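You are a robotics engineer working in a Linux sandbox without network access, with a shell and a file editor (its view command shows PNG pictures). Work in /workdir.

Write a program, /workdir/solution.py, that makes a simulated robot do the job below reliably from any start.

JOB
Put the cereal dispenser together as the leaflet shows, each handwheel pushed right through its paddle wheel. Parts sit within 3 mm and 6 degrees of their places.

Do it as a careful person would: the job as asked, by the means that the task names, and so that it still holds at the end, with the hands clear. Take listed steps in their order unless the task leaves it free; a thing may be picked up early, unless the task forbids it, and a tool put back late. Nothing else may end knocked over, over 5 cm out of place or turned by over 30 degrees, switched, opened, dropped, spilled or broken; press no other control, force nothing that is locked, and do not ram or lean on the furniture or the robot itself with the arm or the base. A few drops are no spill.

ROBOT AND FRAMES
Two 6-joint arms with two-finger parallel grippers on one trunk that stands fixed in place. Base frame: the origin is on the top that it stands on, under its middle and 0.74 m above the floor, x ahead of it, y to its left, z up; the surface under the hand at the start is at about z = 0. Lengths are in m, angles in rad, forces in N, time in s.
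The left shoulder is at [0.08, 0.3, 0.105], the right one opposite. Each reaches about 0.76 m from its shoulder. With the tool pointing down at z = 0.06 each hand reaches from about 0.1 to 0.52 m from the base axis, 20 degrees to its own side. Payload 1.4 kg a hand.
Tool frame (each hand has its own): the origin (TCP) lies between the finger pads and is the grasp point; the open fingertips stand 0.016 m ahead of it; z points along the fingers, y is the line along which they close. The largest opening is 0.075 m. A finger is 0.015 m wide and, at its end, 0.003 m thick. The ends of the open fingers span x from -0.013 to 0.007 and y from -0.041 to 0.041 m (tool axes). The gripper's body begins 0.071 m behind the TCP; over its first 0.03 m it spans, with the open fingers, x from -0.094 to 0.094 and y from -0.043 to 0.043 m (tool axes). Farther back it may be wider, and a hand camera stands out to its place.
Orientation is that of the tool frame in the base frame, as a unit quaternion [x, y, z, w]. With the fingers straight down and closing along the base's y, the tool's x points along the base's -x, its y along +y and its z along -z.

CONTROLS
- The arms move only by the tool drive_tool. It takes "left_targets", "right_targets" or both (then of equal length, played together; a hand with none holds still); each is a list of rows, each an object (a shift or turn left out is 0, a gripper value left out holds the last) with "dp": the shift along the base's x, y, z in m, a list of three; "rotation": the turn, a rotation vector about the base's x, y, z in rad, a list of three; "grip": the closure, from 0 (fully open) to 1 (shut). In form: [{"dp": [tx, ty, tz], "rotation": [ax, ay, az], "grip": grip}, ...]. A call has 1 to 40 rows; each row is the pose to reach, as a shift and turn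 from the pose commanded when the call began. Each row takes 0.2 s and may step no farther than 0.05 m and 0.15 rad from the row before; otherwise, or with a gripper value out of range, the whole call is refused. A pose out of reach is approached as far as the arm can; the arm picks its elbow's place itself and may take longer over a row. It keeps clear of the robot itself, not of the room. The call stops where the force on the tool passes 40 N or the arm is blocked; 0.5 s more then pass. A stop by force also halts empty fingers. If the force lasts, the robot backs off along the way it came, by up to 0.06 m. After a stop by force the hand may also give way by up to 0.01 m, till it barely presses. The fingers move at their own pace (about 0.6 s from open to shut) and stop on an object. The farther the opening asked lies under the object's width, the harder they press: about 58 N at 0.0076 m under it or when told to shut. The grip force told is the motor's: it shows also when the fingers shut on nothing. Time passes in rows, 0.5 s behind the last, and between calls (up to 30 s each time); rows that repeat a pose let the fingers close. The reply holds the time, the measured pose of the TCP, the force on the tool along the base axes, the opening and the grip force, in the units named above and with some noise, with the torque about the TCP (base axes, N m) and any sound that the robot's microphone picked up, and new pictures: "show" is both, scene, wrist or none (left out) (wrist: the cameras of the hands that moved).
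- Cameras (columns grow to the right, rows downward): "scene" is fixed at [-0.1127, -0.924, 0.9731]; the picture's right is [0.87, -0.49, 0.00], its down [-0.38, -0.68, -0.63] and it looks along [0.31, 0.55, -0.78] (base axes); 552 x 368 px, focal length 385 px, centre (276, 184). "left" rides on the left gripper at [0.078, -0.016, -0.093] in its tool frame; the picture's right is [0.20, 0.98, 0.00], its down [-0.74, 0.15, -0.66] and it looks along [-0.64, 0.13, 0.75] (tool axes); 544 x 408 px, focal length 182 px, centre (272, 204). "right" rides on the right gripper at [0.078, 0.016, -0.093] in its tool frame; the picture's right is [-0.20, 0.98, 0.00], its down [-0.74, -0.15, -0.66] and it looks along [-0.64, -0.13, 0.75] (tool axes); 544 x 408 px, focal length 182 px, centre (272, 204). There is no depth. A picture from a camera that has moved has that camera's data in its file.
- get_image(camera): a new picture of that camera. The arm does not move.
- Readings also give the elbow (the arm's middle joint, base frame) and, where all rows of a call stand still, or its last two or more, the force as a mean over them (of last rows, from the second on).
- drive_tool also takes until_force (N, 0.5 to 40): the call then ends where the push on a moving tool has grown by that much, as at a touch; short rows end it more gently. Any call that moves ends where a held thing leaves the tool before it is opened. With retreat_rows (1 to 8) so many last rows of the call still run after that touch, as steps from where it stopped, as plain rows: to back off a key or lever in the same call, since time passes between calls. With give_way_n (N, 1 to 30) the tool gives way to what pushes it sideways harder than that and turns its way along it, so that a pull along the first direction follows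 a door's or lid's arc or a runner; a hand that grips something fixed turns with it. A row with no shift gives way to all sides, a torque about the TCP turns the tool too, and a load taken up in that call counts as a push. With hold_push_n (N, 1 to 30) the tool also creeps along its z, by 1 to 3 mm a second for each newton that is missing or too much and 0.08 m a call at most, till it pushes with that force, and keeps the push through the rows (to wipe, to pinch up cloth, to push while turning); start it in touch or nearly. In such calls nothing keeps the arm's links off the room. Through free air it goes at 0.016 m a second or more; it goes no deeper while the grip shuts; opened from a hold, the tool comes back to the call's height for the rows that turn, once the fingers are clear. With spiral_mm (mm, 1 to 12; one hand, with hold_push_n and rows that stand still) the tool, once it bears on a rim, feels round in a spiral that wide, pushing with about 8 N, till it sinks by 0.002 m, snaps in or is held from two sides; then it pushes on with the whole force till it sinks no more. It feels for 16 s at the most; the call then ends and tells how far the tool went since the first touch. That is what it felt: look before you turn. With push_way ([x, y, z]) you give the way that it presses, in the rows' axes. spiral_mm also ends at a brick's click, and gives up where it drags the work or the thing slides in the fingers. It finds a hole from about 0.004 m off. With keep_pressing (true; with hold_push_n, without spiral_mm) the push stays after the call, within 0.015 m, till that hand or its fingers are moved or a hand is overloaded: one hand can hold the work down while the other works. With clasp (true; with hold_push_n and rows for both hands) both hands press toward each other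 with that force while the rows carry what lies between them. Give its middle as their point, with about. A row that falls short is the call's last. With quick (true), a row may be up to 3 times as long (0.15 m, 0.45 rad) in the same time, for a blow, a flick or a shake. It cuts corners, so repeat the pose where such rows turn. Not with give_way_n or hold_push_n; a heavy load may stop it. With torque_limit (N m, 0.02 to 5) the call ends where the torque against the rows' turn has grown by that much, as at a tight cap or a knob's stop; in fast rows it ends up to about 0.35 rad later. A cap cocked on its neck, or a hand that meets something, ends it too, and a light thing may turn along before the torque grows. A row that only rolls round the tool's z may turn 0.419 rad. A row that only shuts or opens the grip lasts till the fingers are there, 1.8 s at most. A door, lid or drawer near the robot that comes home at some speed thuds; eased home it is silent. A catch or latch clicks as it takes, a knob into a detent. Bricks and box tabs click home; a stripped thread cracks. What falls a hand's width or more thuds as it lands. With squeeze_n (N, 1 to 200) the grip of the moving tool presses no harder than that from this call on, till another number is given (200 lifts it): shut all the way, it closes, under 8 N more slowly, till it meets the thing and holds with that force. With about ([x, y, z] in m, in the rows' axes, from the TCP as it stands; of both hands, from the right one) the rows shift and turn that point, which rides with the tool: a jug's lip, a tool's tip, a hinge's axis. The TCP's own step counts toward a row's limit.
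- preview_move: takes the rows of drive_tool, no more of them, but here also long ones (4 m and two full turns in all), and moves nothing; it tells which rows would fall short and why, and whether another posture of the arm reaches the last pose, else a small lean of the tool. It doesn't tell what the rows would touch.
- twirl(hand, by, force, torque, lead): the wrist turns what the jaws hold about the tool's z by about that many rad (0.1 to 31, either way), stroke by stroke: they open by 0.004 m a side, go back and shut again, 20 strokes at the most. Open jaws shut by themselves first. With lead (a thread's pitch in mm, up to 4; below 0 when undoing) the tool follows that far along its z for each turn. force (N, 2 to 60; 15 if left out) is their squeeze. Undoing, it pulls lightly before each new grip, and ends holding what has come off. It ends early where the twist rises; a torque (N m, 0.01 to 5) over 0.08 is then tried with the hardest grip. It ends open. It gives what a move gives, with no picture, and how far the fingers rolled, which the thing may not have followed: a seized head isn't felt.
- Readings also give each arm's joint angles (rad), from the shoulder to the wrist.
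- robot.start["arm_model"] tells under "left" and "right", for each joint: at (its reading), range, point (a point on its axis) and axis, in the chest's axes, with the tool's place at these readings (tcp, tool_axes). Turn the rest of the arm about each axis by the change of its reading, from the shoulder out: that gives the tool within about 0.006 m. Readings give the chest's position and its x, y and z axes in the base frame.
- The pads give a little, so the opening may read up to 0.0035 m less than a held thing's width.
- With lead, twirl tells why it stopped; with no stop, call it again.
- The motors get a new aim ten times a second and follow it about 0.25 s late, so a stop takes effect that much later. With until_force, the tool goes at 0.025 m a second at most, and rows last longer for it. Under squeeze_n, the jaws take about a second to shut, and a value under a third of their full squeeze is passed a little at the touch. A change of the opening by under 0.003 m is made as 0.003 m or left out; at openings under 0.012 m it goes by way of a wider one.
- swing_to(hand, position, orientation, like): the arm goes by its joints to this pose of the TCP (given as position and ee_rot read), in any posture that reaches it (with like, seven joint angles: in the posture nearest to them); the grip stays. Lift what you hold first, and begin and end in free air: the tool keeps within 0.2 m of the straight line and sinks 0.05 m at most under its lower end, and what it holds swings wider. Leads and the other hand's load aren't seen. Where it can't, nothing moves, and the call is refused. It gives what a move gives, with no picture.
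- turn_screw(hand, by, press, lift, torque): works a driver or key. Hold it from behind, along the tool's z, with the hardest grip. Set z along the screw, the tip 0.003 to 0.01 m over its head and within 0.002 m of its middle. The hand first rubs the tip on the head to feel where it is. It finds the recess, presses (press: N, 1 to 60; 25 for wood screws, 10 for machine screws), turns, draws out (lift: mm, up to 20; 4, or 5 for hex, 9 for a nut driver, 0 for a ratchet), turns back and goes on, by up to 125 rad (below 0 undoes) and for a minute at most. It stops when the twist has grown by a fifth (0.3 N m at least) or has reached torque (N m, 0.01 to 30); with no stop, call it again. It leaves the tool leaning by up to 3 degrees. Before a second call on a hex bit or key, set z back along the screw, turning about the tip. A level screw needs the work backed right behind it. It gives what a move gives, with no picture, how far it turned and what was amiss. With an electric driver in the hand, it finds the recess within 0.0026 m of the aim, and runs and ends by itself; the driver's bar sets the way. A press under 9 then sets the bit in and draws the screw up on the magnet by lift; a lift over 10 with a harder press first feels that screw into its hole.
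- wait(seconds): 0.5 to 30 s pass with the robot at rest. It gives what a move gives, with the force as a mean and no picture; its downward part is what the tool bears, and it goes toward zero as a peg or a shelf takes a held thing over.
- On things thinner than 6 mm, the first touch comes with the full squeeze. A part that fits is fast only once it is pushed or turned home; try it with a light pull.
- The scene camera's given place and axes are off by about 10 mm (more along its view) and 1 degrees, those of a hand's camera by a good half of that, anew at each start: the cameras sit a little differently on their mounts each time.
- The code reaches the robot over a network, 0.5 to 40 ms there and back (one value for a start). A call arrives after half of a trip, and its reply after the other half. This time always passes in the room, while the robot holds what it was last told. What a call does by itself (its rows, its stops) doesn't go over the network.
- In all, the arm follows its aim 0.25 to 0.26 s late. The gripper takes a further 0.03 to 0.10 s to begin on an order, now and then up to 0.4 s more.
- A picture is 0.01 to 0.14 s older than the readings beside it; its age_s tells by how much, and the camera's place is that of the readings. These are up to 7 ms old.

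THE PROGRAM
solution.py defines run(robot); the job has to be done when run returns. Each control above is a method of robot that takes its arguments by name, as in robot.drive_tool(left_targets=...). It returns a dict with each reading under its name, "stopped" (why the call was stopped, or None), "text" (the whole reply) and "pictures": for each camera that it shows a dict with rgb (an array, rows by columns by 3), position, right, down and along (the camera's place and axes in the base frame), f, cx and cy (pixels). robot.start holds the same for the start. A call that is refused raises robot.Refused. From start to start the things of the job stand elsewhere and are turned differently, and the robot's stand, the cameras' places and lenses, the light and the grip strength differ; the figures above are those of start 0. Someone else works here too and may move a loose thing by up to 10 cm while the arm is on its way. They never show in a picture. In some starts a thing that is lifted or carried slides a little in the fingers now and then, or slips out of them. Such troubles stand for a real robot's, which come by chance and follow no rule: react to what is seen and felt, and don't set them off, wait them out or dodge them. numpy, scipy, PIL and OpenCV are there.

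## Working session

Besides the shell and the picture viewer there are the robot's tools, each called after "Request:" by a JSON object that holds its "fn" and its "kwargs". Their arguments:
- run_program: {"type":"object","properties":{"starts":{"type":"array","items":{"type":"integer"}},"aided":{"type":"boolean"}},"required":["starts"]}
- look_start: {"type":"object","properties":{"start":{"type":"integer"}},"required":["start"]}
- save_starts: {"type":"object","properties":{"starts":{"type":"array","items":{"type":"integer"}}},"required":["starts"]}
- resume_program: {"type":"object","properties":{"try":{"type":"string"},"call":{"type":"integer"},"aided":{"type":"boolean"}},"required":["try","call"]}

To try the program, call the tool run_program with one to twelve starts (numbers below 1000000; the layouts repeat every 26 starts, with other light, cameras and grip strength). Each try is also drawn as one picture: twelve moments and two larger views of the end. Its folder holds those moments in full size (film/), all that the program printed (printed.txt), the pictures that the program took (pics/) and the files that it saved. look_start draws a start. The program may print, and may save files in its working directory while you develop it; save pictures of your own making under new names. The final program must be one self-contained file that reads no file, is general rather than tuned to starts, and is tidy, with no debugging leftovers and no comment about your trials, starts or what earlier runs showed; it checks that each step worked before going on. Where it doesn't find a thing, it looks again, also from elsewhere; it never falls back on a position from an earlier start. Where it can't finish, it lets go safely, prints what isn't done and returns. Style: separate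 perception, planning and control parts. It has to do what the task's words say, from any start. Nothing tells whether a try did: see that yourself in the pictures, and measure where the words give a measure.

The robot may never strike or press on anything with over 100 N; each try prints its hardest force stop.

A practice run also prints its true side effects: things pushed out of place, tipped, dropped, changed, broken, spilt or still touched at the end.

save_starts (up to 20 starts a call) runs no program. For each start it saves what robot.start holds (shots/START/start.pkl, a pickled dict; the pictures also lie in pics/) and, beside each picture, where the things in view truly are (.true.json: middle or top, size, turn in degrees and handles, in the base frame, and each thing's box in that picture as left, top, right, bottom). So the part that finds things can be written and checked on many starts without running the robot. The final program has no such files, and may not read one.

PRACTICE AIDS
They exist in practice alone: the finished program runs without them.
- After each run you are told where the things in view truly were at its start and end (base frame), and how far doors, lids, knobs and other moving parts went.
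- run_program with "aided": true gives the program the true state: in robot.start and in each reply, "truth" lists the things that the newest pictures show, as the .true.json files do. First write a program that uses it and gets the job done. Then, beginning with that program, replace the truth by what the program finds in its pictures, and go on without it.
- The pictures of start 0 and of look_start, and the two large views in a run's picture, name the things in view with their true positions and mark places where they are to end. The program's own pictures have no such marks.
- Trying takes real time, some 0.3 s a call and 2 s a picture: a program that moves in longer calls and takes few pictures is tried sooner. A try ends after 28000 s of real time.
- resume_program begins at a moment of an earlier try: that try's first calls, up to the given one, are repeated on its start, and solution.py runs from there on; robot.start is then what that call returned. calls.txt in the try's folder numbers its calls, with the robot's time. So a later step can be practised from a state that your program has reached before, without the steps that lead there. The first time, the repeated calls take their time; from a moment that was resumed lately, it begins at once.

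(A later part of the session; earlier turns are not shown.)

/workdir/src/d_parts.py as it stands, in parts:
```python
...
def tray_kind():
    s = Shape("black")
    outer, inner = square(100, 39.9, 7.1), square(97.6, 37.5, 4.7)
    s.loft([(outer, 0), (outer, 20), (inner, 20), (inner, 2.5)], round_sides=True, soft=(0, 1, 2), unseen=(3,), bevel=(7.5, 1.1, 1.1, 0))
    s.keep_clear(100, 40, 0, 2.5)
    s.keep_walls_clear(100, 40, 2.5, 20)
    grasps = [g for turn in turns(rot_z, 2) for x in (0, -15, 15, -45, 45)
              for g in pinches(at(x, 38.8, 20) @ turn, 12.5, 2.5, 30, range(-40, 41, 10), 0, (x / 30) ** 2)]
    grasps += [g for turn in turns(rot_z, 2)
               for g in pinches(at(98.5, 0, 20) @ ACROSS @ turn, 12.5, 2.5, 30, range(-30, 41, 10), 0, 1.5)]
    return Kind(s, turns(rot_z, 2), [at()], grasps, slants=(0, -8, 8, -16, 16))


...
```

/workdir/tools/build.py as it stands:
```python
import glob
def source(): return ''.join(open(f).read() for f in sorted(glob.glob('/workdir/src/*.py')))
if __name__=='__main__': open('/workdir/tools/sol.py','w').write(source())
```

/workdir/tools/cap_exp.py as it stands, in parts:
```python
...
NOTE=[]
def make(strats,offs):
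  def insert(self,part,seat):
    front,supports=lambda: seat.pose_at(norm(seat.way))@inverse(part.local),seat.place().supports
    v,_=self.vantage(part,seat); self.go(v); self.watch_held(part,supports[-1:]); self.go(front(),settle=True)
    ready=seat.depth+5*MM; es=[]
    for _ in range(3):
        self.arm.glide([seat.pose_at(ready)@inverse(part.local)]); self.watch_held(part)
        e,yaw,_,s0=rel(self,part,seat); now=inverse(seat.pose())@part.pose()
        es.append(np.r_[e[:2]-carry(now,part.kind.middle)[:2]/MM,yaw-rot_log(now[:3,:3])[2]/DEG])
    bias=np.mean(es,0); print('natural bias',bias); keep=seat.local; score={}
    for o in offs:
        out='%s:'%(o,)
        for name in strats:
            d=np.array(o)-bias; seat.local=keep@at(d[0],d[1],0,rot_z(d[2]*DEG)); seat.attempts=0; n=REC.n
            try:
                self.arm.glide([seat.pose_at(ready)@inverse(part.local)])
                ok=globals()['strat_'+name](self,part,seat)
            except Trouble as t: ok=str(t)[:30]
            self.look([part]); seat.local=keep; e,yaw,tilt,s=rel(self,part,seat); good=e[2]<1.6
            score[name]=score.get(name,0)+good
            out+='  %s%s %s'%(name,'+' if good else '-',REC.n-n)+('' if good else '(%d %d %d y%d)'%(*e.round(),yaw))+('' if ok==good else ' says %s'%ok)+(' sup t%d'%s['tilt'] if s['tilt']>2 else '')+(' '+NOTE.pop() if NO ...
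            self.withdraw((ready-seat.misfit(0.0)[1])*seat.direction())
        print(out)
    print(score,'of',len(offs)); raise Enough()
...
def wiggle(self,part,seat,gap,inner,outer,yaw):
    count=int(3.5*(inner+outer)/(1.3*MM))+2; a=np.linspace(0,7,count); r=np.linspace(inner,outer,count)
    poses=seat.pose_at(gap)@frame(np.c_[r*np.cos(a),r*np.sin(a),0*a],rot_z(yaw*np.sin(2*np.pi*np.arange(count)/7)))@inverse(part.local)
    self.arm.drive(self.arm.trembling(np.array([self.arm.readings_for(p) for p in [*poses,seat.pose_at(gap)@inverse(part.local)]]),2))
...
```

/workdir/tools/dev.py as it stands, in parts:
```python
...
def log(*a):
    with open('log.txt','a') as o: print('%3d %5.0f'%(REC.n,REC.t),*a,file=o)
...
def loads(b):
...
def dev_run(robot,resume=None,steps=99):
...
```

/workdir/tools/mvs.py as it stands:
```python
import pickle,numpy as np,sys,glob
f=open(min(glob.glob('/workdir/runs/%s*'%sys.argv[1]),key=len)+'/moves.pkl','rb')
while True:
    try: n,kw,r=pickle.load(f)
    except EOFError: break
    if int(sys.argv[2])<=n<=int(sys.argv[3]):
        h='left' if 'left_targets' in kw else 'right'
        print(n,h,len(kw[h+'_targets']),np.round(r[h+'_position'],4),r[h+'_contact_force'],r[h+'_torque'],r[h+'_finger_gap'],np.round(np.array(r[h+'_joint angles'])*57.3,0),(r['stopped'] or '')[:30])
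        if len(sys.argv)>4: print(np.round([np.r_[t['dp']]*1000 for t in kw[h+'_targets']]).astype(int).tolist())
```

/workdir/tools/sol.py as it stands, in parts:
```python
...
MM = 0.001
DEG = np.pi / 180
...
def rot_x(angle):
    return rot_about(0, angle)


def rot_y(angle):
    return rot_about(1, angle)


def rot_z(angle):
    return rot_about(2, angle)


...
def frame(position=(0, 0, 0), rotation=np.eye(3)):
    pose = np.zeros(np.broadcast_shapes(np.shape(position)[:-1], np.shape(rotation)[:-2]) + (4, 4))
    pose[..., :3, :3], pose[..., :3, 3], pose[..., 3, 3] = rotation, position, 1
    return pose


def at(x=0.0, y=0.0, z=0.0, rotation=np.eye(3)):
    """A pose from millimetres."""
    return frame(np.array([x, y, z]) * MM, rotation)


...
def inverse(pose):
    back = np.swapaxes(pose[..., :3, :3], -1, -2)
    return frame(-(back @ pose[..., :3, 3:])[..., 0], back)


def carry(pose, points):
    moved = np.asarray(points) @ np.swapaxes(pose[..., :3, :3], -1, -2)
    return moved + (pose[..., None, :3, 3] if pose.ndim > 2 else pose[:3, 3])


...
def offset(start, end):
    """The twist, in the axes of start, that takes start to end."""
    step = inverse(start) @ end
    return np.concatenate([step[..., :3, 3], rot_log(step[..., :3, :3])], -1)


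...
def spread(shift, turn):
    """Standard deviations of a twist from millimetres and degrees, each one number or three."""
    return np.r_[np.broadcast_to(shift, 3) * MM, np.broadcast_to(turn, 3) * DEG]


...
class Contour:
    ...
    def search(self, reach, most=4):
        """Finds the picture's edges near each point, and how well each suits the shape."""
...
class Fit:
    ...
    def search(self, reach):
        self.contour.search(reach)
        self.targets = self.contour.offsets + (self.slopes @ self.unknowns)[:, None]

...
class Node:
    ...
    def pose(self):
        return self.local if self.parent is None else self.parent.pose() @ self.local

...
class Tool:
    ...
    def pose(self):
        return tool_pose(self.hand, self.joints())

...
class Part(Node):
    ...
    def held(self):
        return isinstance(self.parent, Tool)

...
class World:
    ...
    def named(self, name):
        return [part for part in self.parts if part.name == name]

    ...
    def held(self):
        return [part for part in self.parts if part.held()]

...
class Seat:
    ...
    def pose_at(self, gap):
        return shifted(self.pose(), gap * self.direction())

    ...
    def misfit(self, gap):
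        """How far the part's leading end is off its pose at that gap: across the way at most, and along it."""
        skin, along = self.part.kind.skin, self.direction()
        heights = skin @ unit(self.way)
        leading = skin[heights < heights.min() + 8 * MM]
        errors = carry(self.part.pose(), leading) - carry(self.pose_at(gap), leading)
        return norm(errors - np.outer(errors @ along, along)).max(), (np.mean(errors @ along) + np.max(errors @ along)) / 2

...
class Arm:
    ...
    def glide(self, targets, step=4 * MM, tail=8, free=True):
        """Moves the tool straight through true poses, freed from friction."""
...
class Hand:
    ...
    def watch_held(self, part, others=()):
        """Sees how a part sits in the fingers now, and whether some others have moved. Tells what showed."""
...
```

View /workdir/view/a.png

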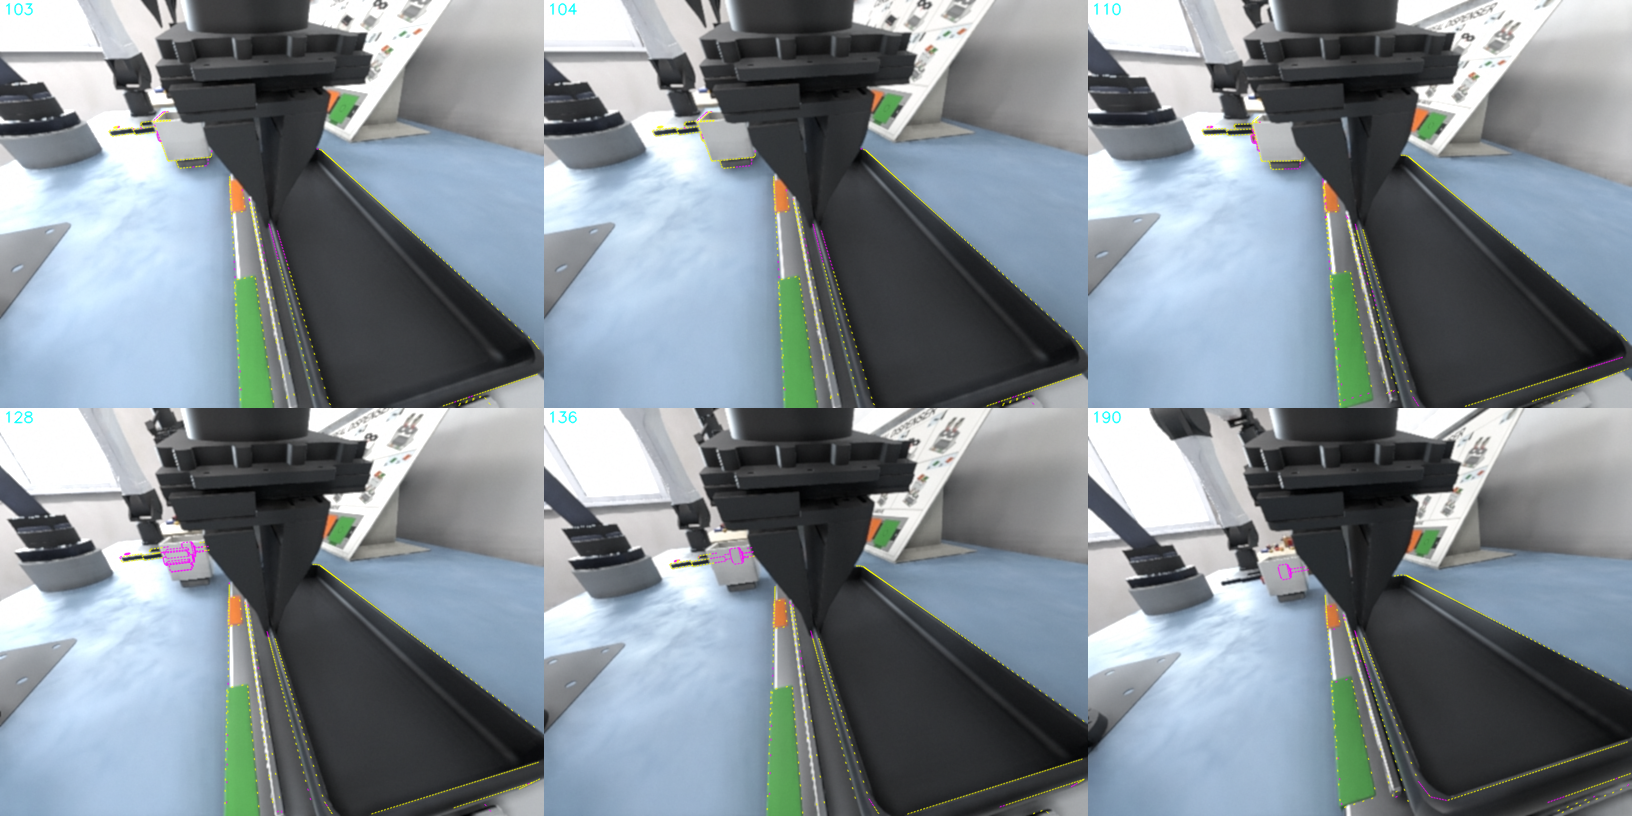

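```bash
cd /workdir && X='CHECKP' N=60 tools/lg 047_start270 141 175
```

```text
/workdir/runs/047_start270
141 275 look scene 
141 275 MOVE tray right 0.4 seat [ 2. -19. 133. 62. 77. -81.] [ -2. 2. 120. 59. 102. 95.] plan 0s
143 285 look scene 
144 285 look right st 0.86/56 tr 0.59/280
146 289 look right st 0.64/126 tr 0.65/274
148 295 glide err [-1.9 -0.3 0.6] [-0.3 0.6 -0. ] F [0.1, -0.3, -1.6]
148 295 misfit@9 2.3 1.6 [ 0.7 -2.1 1. -0.6 -0.4 -0. ]
149 298 glide err [-0.1 -0. 0.5] [-0.2 -0. 0.2] F [0.9, -0.6, -0.3]
149 298 misfit@9 0.4 0.7 [ 0.2 -0. 0.5 0. -0.2 0.2]
150 298 look right tr 0.63/274
150 298 misfit@9 0.7 -0.2 [-0.1 0.2 -0.3 -0. -0.1 0.2]
151 300 glide err [0.7 0.7 2.6] [ 0.5 -0.4 0. ] F [-0.1, 0.4, -1.0]
152 303 glide err [1.7 0.8 3.5] [ 0.3 -0.6 0.1] F [-0.3, 0.4, -1.2]
153 306 glide err [-5.5 -2.4 2.8] [-0.3 0.6 0.7] F [-1.1, -2.0, -0.5]
154 309 glide err [-4.8 -1.8 3.9] [-0.6 0.8 0.2] F [0.0, -1.3, 1.2]
155 310 glide err [-1.1 0.3 3.6] [-0.5 0.2 0.1] F [2.3, 0.4, 1.2]
156 310 look right tr 0.61/270
156 310 misfit@0 2.1 2.5 [-1. -0.9 2. -0.7 0.3 0.4]
158 312 grip 16 -> 15.4
159 314 glide err [0.1 0.1 0.4] [-0. 0. -0.1] F [1.4, 0.4, -1.2]
160 314 look right tr 0.48/320
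160 314 misfit@0 1.9 1.3 [ 0.8 -1.2 0.7 -0.5 0.5 -0.3]
160 314 verify tr True 0.52
160 314 misfit@0 1.9 1.3 [ 0.8 -1.2 0.7 -0.5 0.5 -0.3]
162 317 look right tr 0.64/180
162 317 misfit@0 2.6 -0.6 [ 0.8 1.7 -1.7 -2.3 0.3 0.3]
162 317 misfit@0 2.6 -0.6 [ 0.8 1.7 -1.7 -2.3 0.3 0.3]
162 317 DONE tray [ 0.8 1.7 -1.7 -2.3 0.3 0.3] T [-1. -0.1 29. ] yaw 1 tilt 4 z [0.016, 0.041] bel [ 2. 2. -5.] st [0.299, -0.296]
162 317 MOVE bridge right 2.5 seat [75. 43. 67. 64. 99. 65.] [ 2. -11. 112. 76. 79. -81.] plan 1s
164 323 look right br 0.53/393
166 328 look right br 0.54/531
167 334 glide err [-0.8 -1.2 0.8] [0. 0.1 0.2] F [1.1, 3.4, 0.7]
168 337 glide err [ 0.5 -0.1 2. ] [ 0.2 0.1 -0. ] F [0.0, 0.7, -0.5]
169 338 grip 0 -> 35.4
170 341 glide err [-1.2 -3.2 -9.9] [-1.2 0.2 0. ] F [-0.5, 0.5, -2.7]
171 341 look right br 0.52/489
173 350 look scene 
174 350 look right st 0.78/48 br 0.50/490
```

```bash
cd /workdir && export OMP_NUM_THREADS=1 && grep -h 'DONE tray' runs/04[2-7]*/log.txt | grep ' 2[6-9]\. *\] yaw' | sed 's/.*DONE tray//;s/st \[.*//' | cut -c1-110; COLS=2 python3 tools/relook.py 047_start270 150,156,160,162 1.5
```

```text
 [ 0.4  0.5  0.4  0.4 -0.4 -0.5] T [ 0.2  1.  26. ] yaw 180 tilt 0 z [0.016, 0.036] bel [ 0. -1.  0.] 
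 [ 0.8  0.6  0.3  0.3 -0.2 -0.2] T [ 1.1  0.9 26. ] yaw 180 tilt 0 z [0.016, 0.036] bel [-0. -0.  0.] 
 [-0.8  0.1  0.4 -0.5  0.3 -0.2] T [-0.1 -1.  26. ] yaw 0 tilt 0 z [0.016, 0.036] bel [-1.  1.  0.] 
 [ 0.2  0.3  0.4  0.3 -0.3  0.1] T [ 0. -0. 26.] yaw 181 tilt 0 z [0.016, 0.036] bel [0. 0. 0.] 
 [-0.9  0.8 -0.1 -0.2  0.1  0.1] T [-1.  -0.1 26. ] yaw 0 tilt 0 z [0.016, 0.036] bel [ 0.  1. -0.] 
 [ 0.8  0.7  0.1 -0.3 -0.3 -0. ] T [ 0. -0. 26.] yaw 180 tilt 0 z [0.016, 0.036] bel [1. 1. 0.] 
 [ 1.1  0.3  0.4 -0.  -0.2 -0.1] T [ 1.  -0.2 26. ] yaw 180 tilt 0 z [0.016, 0.036] bel [0. 0. 0.] 
 [-0.6  0.6  0.2 -0.2  0.  -0.2] T [-1.   0.1 26. ] yaw 0 tilt 0 z [0.016, 0.036] bel [0. 0. 0.] 
 [ 0.8  1.7 -1.7 -2.3  0.3  0.3] T [-1.  -0.1 29. ] yaw 1 tilt 4 z [0.016, 0.041] bel [ 2.  2. -5.] 
 [-0.7 -0.1  0.4 -0.  -0.3 -0.7] T [-1.   0.1 26. ] yaw 179 tilt 0 z [0.016, 0.036] bel [ 0. -0.  0.] 
 [ 0.6  1.7 -0.2 -0.5 -1.  -0.1] T [ 0.1  1.  26. ] yaw 180 tilt 0 z [0.016, 0.036] bel [ 0.  1. -0.] 
 [-0.6  0.3 -0.1 -0.2  0.2 -0.2] T [-1.  0. 26.] yaw 180 tilt 0 z [0.016, 0.036] bel [ 0.  0. -0.] 
 [ 0.4  0.6 -0.2 -0.  -0.4 -0.2] T [ 1.  1. 26.] yaw 180 tilt 0 z [0.016, 0.036] bel [-1. -0. -0.] 
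 [ 0.7  1.4  0.8 -0.3 -0.9  0.1] T [ 0.2  1.  26. ] yaw 0 tilt 0 z [0.016, 0.036] bel [0. 0. 1.] 
 [ 0.7  0.1  0.  -0.5 -0.4  0. ] T [ 1.  -0.1 26. ] yaw 180 tilt 0 z [0.016, 0.036] bel [-0.  0.  0.] 
150 ch 0.44/123 st 0.59/149 ho 0.40/33 tr 0.63/274
156 ch 0.43/125 st 0.61/147 ho 0.37/29 tr 0.61/270
160 ch 0.45/119 st 0.50/285 ho 0.33/38 tr 0.48/320
162 ch 0.54/40 !grli 0.31/10 grha 0.48/33 pawh 0.41/58 st 0.55/358 ho 0.39/91 tr 0.64/180
```

View /workdir/view/a.png

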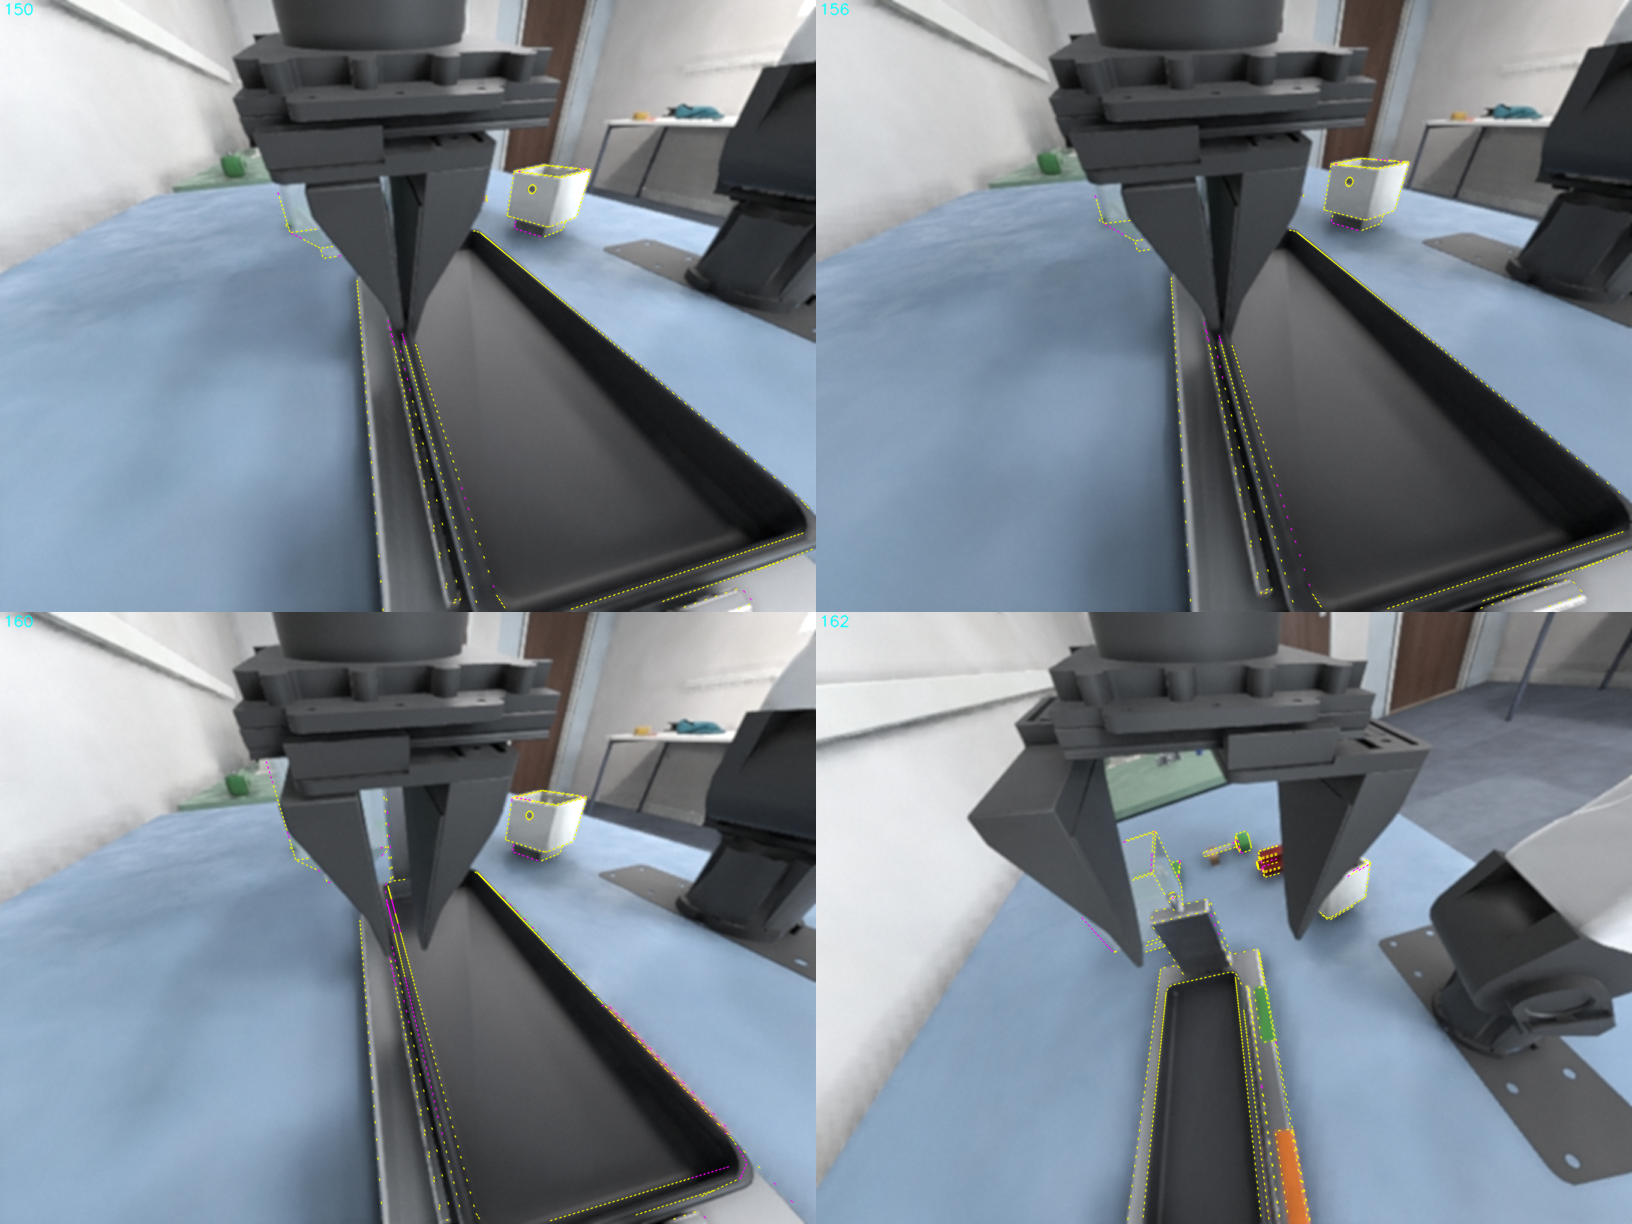

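```bash
cd /workdir && cat > solution.py <<'E'
exec(open('/workdir/tools/cap_exp.py').read())
def nest3(self,part,seat,steps):
    half = np.abs(part.kind.skin).max(0)[:2] / MM
    sides = np.where(inverse(part.local)[:2, 3] < 0, -1, 1)
    corner = at(*sides * half)
    def target(outward, height, rise):
        slopes = sides * rise / (2 * half)
        tipped = corner @ at(*sides * outward, height, rot_x(-slopes[1]) @ rot_y(slopes[0])) @ inverse(corner)
        return seat.pose() @ tipped @ inverse(part.local)
    for step in steps:
        self.arm.glide([target(*step)], step=2 * MM, tail=2, free=False)
    self.watch_held(part)
    NOTE.append('%.1f'%(seat.misfit(0.0)[1]/MM))
    return seat.misfit(0.0)[1] < 3.3*MM
def strat_C(self,part,seat): return nest3(self,part,seat,((-4,9,8),(-4,-0.5,8),(5,0,8),(4.5,-1,0),(3,-2,-3)))
def strat_D(self,part,seat): return nest3(self,part,seat,((-3.5,9,8),(-3.5,0,8),((5,-3.5),0,8),((3,-3.5),-0.5,(0,8)),((0,6),0,(0,8)),((0,5),-1,(0,-3))))
def strat_S(self,part,seat):
    self.arm.glide([seat.pose_at(3*MM)@inverse(part.local)],step=2*MM,tail=3,free=False)
    for inner,outer in ((1,2.5),(2.5,4)):
        wiggle(self,part,seat,2*MM,inner*MM,outer*MM,1.2*DEG)
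    self.arm.glide([seat.pose_at(-2*MM)@inverse(part.local)],step=2*MM,tail=4,free=False)
    self.watch_held(part)
    NOTE.append('%.1f'%(seat.misfit(0.0)[1]/MM))
    return seat.misfit(0.0)[1]<3.3*MM
def run(robot):
    make('CDS',[(0,0,0),(1.5,1.5,0),(-1.5,1.5,.7),(1.5,-1.5,-.7),(-1.5,-1.5,0),(0,2.5,-.7),(0,-2.5,.7),(2.5,0,.7),(-2.5,0,-.7)]); dev_run(robot,('047_start270',76))
E
sed -i 's/bias=np.mean(es,0); print/bias=np.mean(es,0); bias[2]*=(part.name!="tray"); print/' tools/cap_exp.py
```

```text
(no output)
```

Request:
{"fn": "resume_program", "kwargs": {"try": "047_start270", "call": 76, "aided": true}}

```text
start 270: the program ran to its end; ended at 678 s after 263 calls; force stops 0; side effects: cd tray is still touched; picture: runs/050_start270/film.png
truly, at the start (base frame, m): dispenser stand middle [0.281, -0.296, 0.065], turned -99.0 degrees; crumb tray middle [0.199, -0.778, 0.01], turned 1.0 degrees; dispenser bridge middle [0.236, 0.173, 0.006], turned -8.0 degrees; dispenser chute middle [0.205, -0.094, 0.033], turned -95.0 degrees; paddle wheel middle [0.174, -0.014, 0.019], turned -92.0 degrees; orange handwheel middle [0.217, 0.062, 0.017], turned -90.0 degrees; cereal hopper middle [0.332, -0.08, 0.065], turned -87.0 degrees; orange hopper lid middle [0.347, 0.04, 0.016], turned -86.0 degrees; dispenser chute middle [0.112, -0.474, 0.033], turned -74.0 degrees; paddle wheel middle [0.156, -0.579, 0.019], turned -93.0 degrees; green handwheel middle [0.217, -0.662, 0.017], turned -90.0 degrees; cereal hopper middle [0.347, -0.515, 0.065], turned -90.0 degrees; green hopper lid middle [0.361, -0.64, 0.016], turned -96.0 degrees; dispenser leaflet middle [0.586, 0.094, 0.133], turned -93.0 degrees; card deck middle [0.585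, 0.62, 0.01], turned -83.0 degrees
truly, at the end (base frame, m): dispenser stand middle [0.299, -0.296, 0.065], turned -97.0 degrees; crumb tray middle [0.3, -0.292, 0.032], turned 83.0 degrees; dispenser bridge middle [0.17, 0.142, 0.006], turned 10.0 degrees; dispenser chute middle [0.205, -0.094, 0.033], turned -95.0 degrees; cereal hopper middle [0.332, -0.08, 0.065], turned -87.0 degrees; orange hopper lid middle [0.347, 0.04, 0.016], turned -86.0 degrees; dispenser chute middle [0.112, -0.474, 0.033], turned -74.0 degrees; paddle wheel middle [0.156, -0.579, 0.019], turned -93.0 degrees; green handwheel middle [0.217, -0.662, 0.017], turned -90.0 degrees; cereal hopper middle [0.347, -0.515, 0.065], turned -90.0 degrees; green hopper lid middle [0.361, -0.64, 0.016], turned -96.0 degrees
natural bias [-1.09 -0.98  0.  ]
(0, 0, 0):  C- 8(0 5 4 y1) 6.7  D- 9(0 2 5 y1) 6.8  S- 7(0 5 4 y1) 5.9
(1.5, 1.5, 0):  C- 8(1 6 4 y1) 6.8  D- 9(0 2 5 y1) 8.0  S- 7(1 6 4 y1) 6.9
(-1.5, 1.5, 0.7):  C- 8(-1 5 4 y2) 5.9  D- 9(0 2 5 y1) 7.9  S- 7(-1 7 4 y1) 6.3
(1.5, -1.5, -0.7):  C+ 8 3.3  D- 9(0 0 2 y0) 6.2  S- 7(5 2 5 y0) 7.7
(-1.5, -1.5, 0):  C- 8(1 3 4 y1) 6.4  D- 9(0 2 5 y1) 6.7  S+ 7 2.4
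(0, 2.5, -0.7):  C- 8(0 5 4 y0) 6.7  D- 9(-1 6 5 y0) 7.3  S- 7(1 8 4 y0) 7.0
(0, -2.5, 0.7):  C- 8(1 3 4 y1) 7.7  D- 9(0 1 5 y2) 7.5  S- 7(3 1 5 y1) 8.1
(2.5, 0, 0.7):  C- 8(0 5 4 y2) 7.5  D- 9(0 2 5 y1) 7.3  S- 7(3 2 5 y2) 8.1
(-2.5, 0, -0.7):  C+ 8 3.2  D- 9(-7 1 3 y0) 6.4  S- 7(-4 1 3 y0) 5.3
{'C': np.int64(2), 'D': np.int64(0), 'S': np.int64(1)} of 9
```

```bash
cd /workdir && export OMP_NUM_THREADS=1 && cat > /tmp/t.py <<'E'
exec(open('/workdir/tools/dev.py').read())
import re
tip=np.array([(6, 0, 16), (-3, 0, 16), (-11, 0, 11), (-29, 0, -11)])*MM
for d in sorted(glob.glob('/workdir/runs/04[2-7]*')+glob.glob('/workdir/runs/050*')):
    try: L=open(d+'/log.txt').read().split('\n')
    except: continue
    cur=None
    for l in L:
        w=l.split()
        if 'MOVE' in l: cur=re.search('left|right',l)[0] if 'tray' in l and 'seat' in l else None; n=0
        elif cur and 'look '+cur in l:
            W=loads(open(d+'/look_%d_%s.pkl'%(int(w[0]),cur),'rb').read())[0]
            if not W.held(): continue
            n+=1
            if n==4:
                p=W.held()[0]; G=inverse(p.local); t=carry(G,tip); print(d[-12:],w[0],'tip z %.1f'%(t[:,2].min()/MM),(G[:3,3]/MM).round(1),'axis',G[:3,2].round(2),'planned',(p.grasp.pose[:3,3]/MM).round(1))
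E
python3 /tmp/t.py;  X='CHECKP' N=60 tools/lg 047_start270 66 85; python3 tools/mvs.py 047_start270 70 84
```

```text
/042_start13 107 tip z 10.6 [ -2.4 -38.4  26.6] axis [ 0.   -0.06 -1.  ] planned [-1.  38.8 23.5]
/042_start24 34 tip z 6.3 [ -0.6 -39.4  22.3] axis [ 0.    0.02 -1.  ] planned [-1.  38.8 23.5]
/042_start25 62 tip z 7.0 [-3. 39. 23.] axis [ 0.    0.01 -1.  ] planned [-1.  38.8 23.5]
s/042_start3 83 tip z 7.2 [ -0.2 -39.4  23.2] axis [ 0.    0.01 -1.  ] planned [-1.  38.8 23.5]
s/042_start6 97 tip z 5.8 [-15.   39.1  22.6] axis [ 0.16 -0.01 -0.99] planned [-17.7  38.8  24.3]
s/043_start1 86 tip z 7.0 [ -0.6 -39.3  23. ] axis [ 0.    0.01 -1.  ] planned [-1.  38.8 23.5]
047_start262 99 tip z 18.0 [ -3.7 -39.8  34. ] axis [ 0.02  0.02 -1.  ] planned [-1.  38.8 23.5]
047_start269 89 tip z 6.4 [ 0.4 39.1 23.2] axis [ 0.17 -0.   -0.98] planned [-2.7 38.8 24.3]
047_start270 94 tip z 8.7 [  2.1 -39.4  25.5] axis [-0.16  0.02 -0.99] planned [-2.7 38.8 24.3]
047_start270 156 tip z 9.2 [-2.6 39.4 26.1] axis [ 0.23 -0.01 -0.97] planned [-2.7 38.8 24.3]
047_start271 136 tip z 10.3 [ -2.3 -38.2  26.3] axis [ 0.01 -0.03 -1.  ] planned [-1.  38.8 23.5]
047_start272 80 tip z 6.9 [ -0.8 -39.5  22.9] axis [ 0.    0.02 -1.  ] planned [-1.  38.8 23.5]
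047_start276 141 tip z 5.6 [ -0.7 -38.3  21.6] axis [-0. -0. -1.] planned [ 1.  38.8 23.5]
047_start280 88 tip z 12.2 [ -0.8 -38.1  28.5] axis [ 0.17 -0.06 -0.98] planned [ 0.7 38.8 23.8]
047_start281 141 tip z 12.0 [ 2.1 38.1 28. ] axis [-0. -0. -1.] planned [ 1.  38.8 23.5]
047_start283 109 tip z 6.3 [  3.2 -39.3  23.2] axis [-0.18  0.01 -0.98] planned [-2.7 38.8 24.3]
050_start270 92 tip z 5.8 [  1.5 -39.4  22.6] axis [-0.17  0.01 -0.99] planned [-2.7 38.8 24.3]
/workdir/runs/047_start270
 67 128 look right tr 0.46/224
 69 132 look right tr 0.54/185
 70 136 glide err [ 0.2 -0.4 1.9] [-0.2 0.2 -0. ] F [-0.5, 2.7, -2.0]
 71 136 look right tr 0.57/177
 72 140 TEXT stopped in row 19 (right hand): the force on the tool passed its limit at 40 N (the readings are from after the stop); the commanded pose
 74 142 grip 30 -> 30.0
 75 145 glide err [-1. 2.8 -3.6] [-0. 0.2 -0.1] F [1.0, -2.9, 0.5]
 75 145 TROUBLE the right arm stopped in row 19 (right hand): the force on the tool passed its limit at 40 N (the readings are from after the stop); t
 76 145 look scene 
 76 145 MOVE tray right 1.5 seat [-74. 45. 62. 68. 80. -74.] [ 5. -16. 136. 57. 80. -78.] plan 1s
 78 153 look right tr 0.62/165
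 80 158 look right tr 0.52/344
 81 163 glide err [-0.5 0.4 -0.4] [-0.1 0.1 0.1] F [0.6, -2.1, 0.9]
 82 164 grip 0 -> 2.4
 83 168 glide err [-1. 6.5 -9.7] [ 1.7 0.5 -0. ] F [-1.4, 5.0, -4.2]
 84 168 look right tr 0.58/291
70 right 17 [ 0.1861 -0.7619  0.06  ] [-0.5, 2.7, -2.0] [0.0, -0.01, 0.03] 0.03 [-81.  43.   0.  62.  72.  88. 100.] 
72 right 26 [ 0.186  -0.7613  0.0333] [-0.5, -1.3, 1.5] [0.04, 0.07, -0.01] 0.03 [-81.  43.   0.  67.  66.  88. 100.] stopped in row 19 (right hand)
73 right 1 [ 0.1859 -0.7613  0.0334] [0.0, -2.2, 0.1] [0.03, 0.01, 0.05] 0.03 [-81.  43.   0.  67.  66.  88. 100.] 
74 right 1 [ 0.186  -0.7613  0.0334] [0.1, -2.0, 0.2] [0.02, 0.01, -0.01] 0.03 [-81.  43.   0.  67.  66.  88. 100.] 
75 right 15 [ 0.1851 -0.7589  0.0536] [1.0, -2.9, 0.5] [0.06, 0.0, 0.0] 0.03 [-81.  42.   0.  64.  70.  89. 100.] 
77 right 32 [ 0.1497 -0.7507  0.1282] [-2.9, 7.1, -3.0] [-0.11, 0.06, -0.12] 0.03 [-75.  26.   0.  74.  60.  86. -73.] 
79 right 18 [ 0.1849 -0.7592  0.0521] [-0.3, -1.5, 0.6] [0.0, 0.04, -0.06] 0.03 [-74.  45.   0.  58.  71.  78. -74.] 
81 right 25 [ 0.1872 -0.76    0.0307] [0.6, -2.1, 0.9] [0.03, 0.01, -0.03] 0.03 [-74.  45.   0.  62.  65.  78. -73.] 
82 right 1 [ 0.1876 -0.7602  0.0308] [1.3, -5.0, 1.5] [0.05, 0.05, 0.0] 0.0024 [-74.  45.   0.  62.  65.  78. -73.] 
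83 right 17 [ 0.1867 -0.7534  0.0453] [-1.4, 5.0, -4.2] [0.0, 0.0, 0.0] 0.0024 [-74.  45.   0.  59.  71.  78. -73.] 
```

```bash
cd /workdir && sed -i 's/@ turn, 12.5, 2.5, 30/@ turn, 8.5, 2.5, 30/' src/d_parts.py && grep -c '8.5, 2.5' src/d_parts.py && python3 tools/build.py && sed -i "s/make('CDS',/make('NCDS',/" solution.py
```

```text
2
```

Request:
{"fn": "resume_program", "kwargs": {"try": "047_start270", "call": 76, "aided": true}}

```text
start 270: the program ran to its end; ended at 828 s after 349 calls; force stops 0; side effects: cd tray is still touched; picture: runs/051_start270/film.png
truly, at the start (base frame, m): dispenser stand middle [0.281, -0.296, 0.065], turned -99.0 degrees; crumb tray middle [0.199, -0.778, 0.01], turned 1.0 degrees; dispenser bridge middle [0.236, 0.173, 0.006], turned -8.0 degrees; dispenser chute middle [0.205, -0.094, 0.033], turned -95.0 degrees; paddle wheel middle [0.174, -0.014, 0.019], turned -92.0 degrees; orange handwheel middle [0.217, 0.062, 0.017], turned -90.0 degrees; cereal hopper middle [0.332, -0.08, 0.065], turned -87.0 degrees; orange hopper lid middle [0.347, 0.04, 0.016], turned -86.0 degrees; dispenser chute middle [0.112, -0.474, 0.033], turned -74.0 degrees; paddle wheel middle [0.156, -0.579, 0.019], turned -93.0 degrees; green handwheel middle [0.217, -0.662, 0.017], turned -90.0 degrees; cereal hopper middle [0.347, -0.515, 0.065], turned -90.0 degrees; green hopper lid middle [0.361, -0.64, 0.016], turned -96.0 degrees; dispenser leaflet middle [0.586, 0.094, 0.133], turned -93.0 degrees; card deck middle [0.585, 0.62, 0.01], turned -83.0 degrees
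truly, at the end (base frame, m): dispenser stand middle [0.299, -0.296, 0.065], turned -97.0 degrees; crumb tray middle [0.301, -0.295, 0.032], turned 82.0 degrees; dispenser bridge middle [0.17, 0.142, 0.006], turned 10.0 degrees; dispenser chute middle [0.205, -0.094, 0.033], turned -95.0 degrees; orange handwheel middle [0.217, 0.062, 0.017], turned -90.0 degrees; cereal hopper middle [0.332, -0.08, 0.065], turned -87.0 degrees; dispenser chute middle [0.112, -0.474, 0.033], turned -74.0 degrees; paddle wheel middle [0.156, -0.579, 0.019], turned -93.0 degrees; green handwheel middle [0.217, -0.662, 0.017], turned -90.0 degrees; cereal hopper middle [0.347, -0.515, 0.065], turned -90.0 degrees; green hopper lid middle [0.361, -0.64, 0.016], turned -96.0 degrees
natural bias [-0.29 -0.47 -0.  ]
(0, 0, 0):  N- 8(-2 6 5 y0)  C- 8(0 1 3 y0) says True 2.4  D- 9(0 1 3 y0) says True 2.0  S- 7(0 1 3 y0) says True 0.9
(1.5, 1.5, 0):  N- 8(1 9 6 y0)  C- 8(0 1 4 y0) says True 2.6  D- 9(4 1 6 y0) 4.8  S- 7(1 7 7 y0) 5.8
(-1.5, 1.5, 0.7):  N- 8(-3 6 6 y0)  C- 8(-1 1 4 y0) says True 3.0  D- 9(-1 2 4 y0) says True 3.0  S- 7(0 1 3 y1) says True 1.9
(1.5, -1.5, -0.7):  N- 8(0 0 3 y-1) says True  C- 8(2 -1 5 y-1) 4.2  D- 9(4 -1 5 y-1) 4.3  S- 7(4 -1 5 y-1) 3.7
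(-1.5, -1.5, 0):  N- 8(-1 0 3 y0) says True  C- 8(0 0 3 y-1) says True 2.0  D- 9(0 -4 4 y0) 3.5  S- 7(-2 1 5 y0) 4.9
(0, 2.5, -0.7):  N- 8(-1 7 6 y-1)  C- 8(-2 5 6 y-1) 6.0  D- 9(-3 6 7 y-1) 6.6  S- 7(-1 6 6 y-1) 6.1
(0, -2.5, 0.7):  N- 8(-2 1 4 y1)  C- 8(-2 1 4 y0) 4.5  D- 9(0 0 3 y0) says True 2.7  S- 7(1 0 3 y1) 3.6
(2.5, 0, 0.7):  N+ 8  C+ 8 1.7  D- 9(3 1 4 y0) 4.2  S- 7(3 4 5 y1) 5.0
(-2.5, 0, -0.7):  N- 8(0 1 5 y-1)  C+ 8 1.7  D- 9(0 0 3 y0) 4.2  S- 7(0 2 4 y-1) 4.8
{'N': np.int64(1), 'C': np.int64(2), 'D': np.int64(0), 'S': np.int64(0)} of 9
```

```bash
cd /workdir && export OMP_NUM_THREADS=1 && cat > /tmp/t2.py <<'E'
exec(open('/workdir/tools/dev.py').read())
d=glob.glob('/workdir/runs/%s*'%sys.argv[1])[0]
L=open(d+'/log.txt').read().split('\n'); k=0
tip=np.array([(6, 0, 16), (-3, 0, 16), (-11, 0, 11), (-29, 0, -11)])*MM
for i,l in enumerate(L):
    if 'look right' in l and 'look right' in L[i-2]+L[i-3] and int(l.split()[0])>95:
        n=int(l.split()[0]); W,cam,pic,wat,T=loads(open(d+'/look_%d_right.pkl'%n,'rb').read())
        t=[x for x in T if 'tray' in x['name']][0]; s=[x for x in T if 'stand' in x['name']][0]; S=frame((*s['centre'][:2],0),rot_z(s['yaw']*DEG))
        p=W.held()[0]; St=W.named('stand')[0].pose()
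        print(n,(carry(inverse(S),np.array(t['centre']))/MM).round(1),t['yaw']-s['yaw'],t['tilt'],t['foot_top_z'],s['foot_top_z'],'bel',(offset(St@at(z=16),p.pose())/spread(1,1)).round(1),'tip %.1f'%(carry(inverse(p.local),tip)[:,2].min()/MM),L[i-4].split('err')[-1][:45])
        k+=1
        if k>22: break
E
python3 /tmp/t2.py 051; X='CHECKP' N=30 tools/lg 051 77 104
```

```text
97 [ 0.2 -2.  38. ] 180.0 3 [0.026, 0.051] [0.0, 0.13] bel [ 1.4 -2.4 11.5 -0.2  0.  -0.1] tip 15.2  91   184  look scene 
99 [-1.1  0.9 38. ] 180.0 4 [0.025, 0.051] [0.0, 0.13] bel [-0.5  0.7 11.4  0.1  0.2  0.3] tip 15.6  94   187  look right  st 0.47/192 tr 0.67/21
101 [-1.  -0.1 37. ] 180.0 4 [0.023, 0.05] [0.0, 0.13] bel [-1.1  0.5 10.   0.1  0.1  0.3] tip 15.8  97   193  look right  tr 0.67/214
109 [-1.7  5.8 31. ] 180.0 0 [0.021, 0.042] [0.0, 0.13] bel [-1.3  6.8  3.9  2.4  0.4 -0.5] tip 15.1  [ 4.  -1.3  5. ] [-0.4 -1.6 -0.6] F [-2.7, 1
118 [-0.1  1.  29. ] 180.0 5 [0.016, 0.042] [0.0, 0.13] bel [-0.4  0.7  1.6 -1.2  0.5 -0.1] tip 15.2  [ 0.6 -2.4  5.2] [-0.8 -0.3 -0.3] F [-1.9, 0
128 [-0.1  1.  29. ] 180.0 4 [0.016, 0.043] [0.0, 0.13] bel [ 0.3  0.7  1.6 -0.5  0.2 -0.2] tip 16.0  [ 1.6 -0.7  3. ] [-0.2 -1.2 -0.3] F [-1.8, -
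136 [-0.1  1.  29. ] 180.0 4 [0.016, 0.041] [0.0, 0.13] bel [0.6 1.3 0.5 0.4 0.4 0.2] tip 16.3  [ 0.4 -0.3  2.2] [ 0.3 -0.3  0.2] F [-1.5, -
145 [ 0.9  9.2 32. ] 180.0 2 [0.021, 0.043] [0.0, 0.13] bel [ 1.4  9.4  4.4  2.2  0.4 -0.3] tip 16.0  [ 4.3 -1.1  5.2] [-0.5 -1.7 -0.3] F [-1.6, 0
154 [-0.1  1.  30. ] 180.0 5 [0.016, 0.043] [0.0, 0.13] bel [-0.4  0.9  1.8 -1.2  0.4  0. ] tip 16.0  [ 0.2 -1.   5.6] [-0.8 -0.6 -0.1] F [0.0, 0.
164 [ 3.8  1.5 32. ] 180.0 5 [0.016, 0.047] [0.0, 0.13] bel [ 4.1  0.9  3.9 -1.  -0.6  0.1] tip 16.2  [ 0.8 -2.6  5.3] [-1.  -0.9 -0.1] F [-0.1, 1
172 [ 1.1  7.2 33. ] 180.0 2 [0.021, 0.044] [0.0, 0.13] bel [ 1.5  7.3  4.9  1.5  0.5 -0.1] tip 15.9  [3.7 0.5 5.6] [ 0.2 -1.3  0.3] F [-0.8, -0.7
181 [-2.7  5.7 32. ] 180.0 2 [0.021, 0.044] [0.0, 0.13] bel [-1.8  6.   4.6  1.5  0.4  0.4] tip 15.8  [ 1.3 -3.9  7.5] [-1.6 -1.6 -0.5] F [-1.5, 0
190 [-1.1  0.9 30. ] 180.0 5 [0.016, 0.044] [0.0, 0.13] bel [-0.6  0.5  2.5 -1.2  0.1  0.3] tip 15.8  [-0.8 -2.7  6. ] [-1.1 -0.6 -0.5] F [-1.9, -
200 [-1.2  1.9 30. ] 180.0 5 [0.016, 0.044] [0.0, 0.13] bel [-0.5  1.4  2.6 -0.7 -0.2  0.4] tip 16.2  [ 1.7 -1.2  4.4] [-0.6 -1.1 -0.5] F [-0.1, 0
208 [-0.1  1.  29. ] 181.0 4 [0.016, 0.043] [0.0, 0.13] bel [-0.2  1.   1.4 -0.   0.6  0.6] tip 16.7  [-1.  -0.6  3.9] [ 0.3 -0.3  0.2] F [-0.2, 0
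217 [ 0.  0. 29.] 179.0 3 [0.016, 0.042] [0.0, 0.13] bel [ 0.5  0.5  0.6  0.6  0.2 -0.5] tip 16.7  [ 2.  -2.6  3.7] [-1.1 -1.4 -0.3] F [-2.3, 0
226 [ 2.1 -0.7 31. ] 179.0 4 [0.016, 0.046] [0.0, 0.13] bel [ 3.  -0.5  3.3 -0.6 -0.8 -0.9] tip 15.9  [ 1.3 -3.2  6. ] [-1.4 -0.9 -0.3] F [0.5, 2.
236 [ 4.1 -0.5 31. ] 179.0 4 [0.016, 0.046] [0.0, 0.13] bel [ 4.4 -1.   3.4 -0.5 -0.8 -1.1] tip 15.9  [ 1.7 -2.5  4.4] [-1.  -1.2 -0.5] F [-3.6, -
244 [ 4.1 -0.5 31. ] 179.0 4 [0.016, 0.045] [0.0, 0.13] bel [ 4.7 -0.3  3.1  0.1 -0.7 -0.5] tip 15.9  [ 0.3 -2.2  5.1] [-0.3 -0.2  0.3] F [0.3, 0.
253 [-1.  -0.1 29. ] 180.0 3 [0.016, 0.042] [0.0, 0.13] bel [ 0.   0.7  1.3  0.9  0.  -0.2] tip 15.9  [ 2.1 -4.2  5.2] [-1.5 -1.3 -0.3] F [-1.6, -
262 [ 0.  0. 29.] 179.0 3 [0.016, 0.042] [0.0, 0.13] bel [-0.1 -0.6  1.7 -0.5  0.1 -0.7] tip 15.5  [ 0.6 -3.1  4.9] [-0.9 -1.  -0.4] F [-2.7, -
272 [-0.5 -4.1 30. ] 180.0 4 [0.016, 0.045] [0.0, 0.13] bel [-0.4 -4.6  2.9 -1.2 -0.2  0.1] tip 15.6  [-0.3 -1.5  4.6] [-0.6 -0.7 -0.2] F [-0.7, 0
280 [-2.1  0.7 31. ] 180.0 2 [0.018, 0.044] [0.0, 0.13] bel [-2.9  1.   3.4  1.   1.3  0.1] tip 15.4  [1.2 1.1 4.4] [ 0.7 -0.9  0.3] F [-2.0, -1.2
/workdir/runs/051_start270
 78 148 look right tr 0.51/181
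 80 156 look right tr 0.52/298
 81 161 glide err [ 1.9 -3. 4.8] [-0.3 -0.3 0.4] F [-1.3, 2.3, -0.5]
 82 161 look right tr 0.56/269
 83 164 glide err [-0.7 1.5 -1.9] [ 0.3 0.1 -0.1] F [0.2, 0.3, -1.3]
 84 164 look right tr 0.54/283
 85 169 glide err [-0.4 2.4 -5.4] [ 0.4 0.4 -0. ] F [1.4, -1.4, -0.8]
 86 172 glide err [-0.7 -1. 1.8] [-0.1 0. -0.1] F [0.3, 0.0, -1.3]
 87 173 grip 0 -> 2.4
 88 176 glide err [-0.8 3. -6.2] [ 1.2 0.5 -0.1] F [-0.3, 2.3, -1.1]
 89 176 look right tr 0.71/217
 91 184 look scene 
 92 184 look right st 0.44/465 tr 0.64/214
 94 187 look right st 0.47/192 tr 0.67/212
 96 193 glide err [-2.4 -1.1 1.7] [ 0.1 0.2 -0.1] F [-2.4, 0.6, -1.5]
 97 193 look right tr 0.67/214
 98 195 glide err [0.7 0.1 1.3] [ 0.1 -0.1 0.3] F [-1.1, 1.6, -1.3]
 99 195 look right tr 0.66/213
100 198 glide err [ 0.5 0.8 -0.1] [ 0.1 -0.1 0.3] F [-2.3, -0.9, -1.1]
101 198 look right tr 0.65/214
102 201 glide err [-0.6 0.6 0.3] [-0.1 0.1 0.1] F [-0.9, -0.5, -0.8]
103 204 glide err [-0.4 1.7 -2.7] [1.1 0.9 0.3] F [1.0, -0.1, -1.7]
104 206 glide err [1. 3. 0.7] [ 1.2 -0.3 0.2] F [-1.2, -1.1, 0.4]
```

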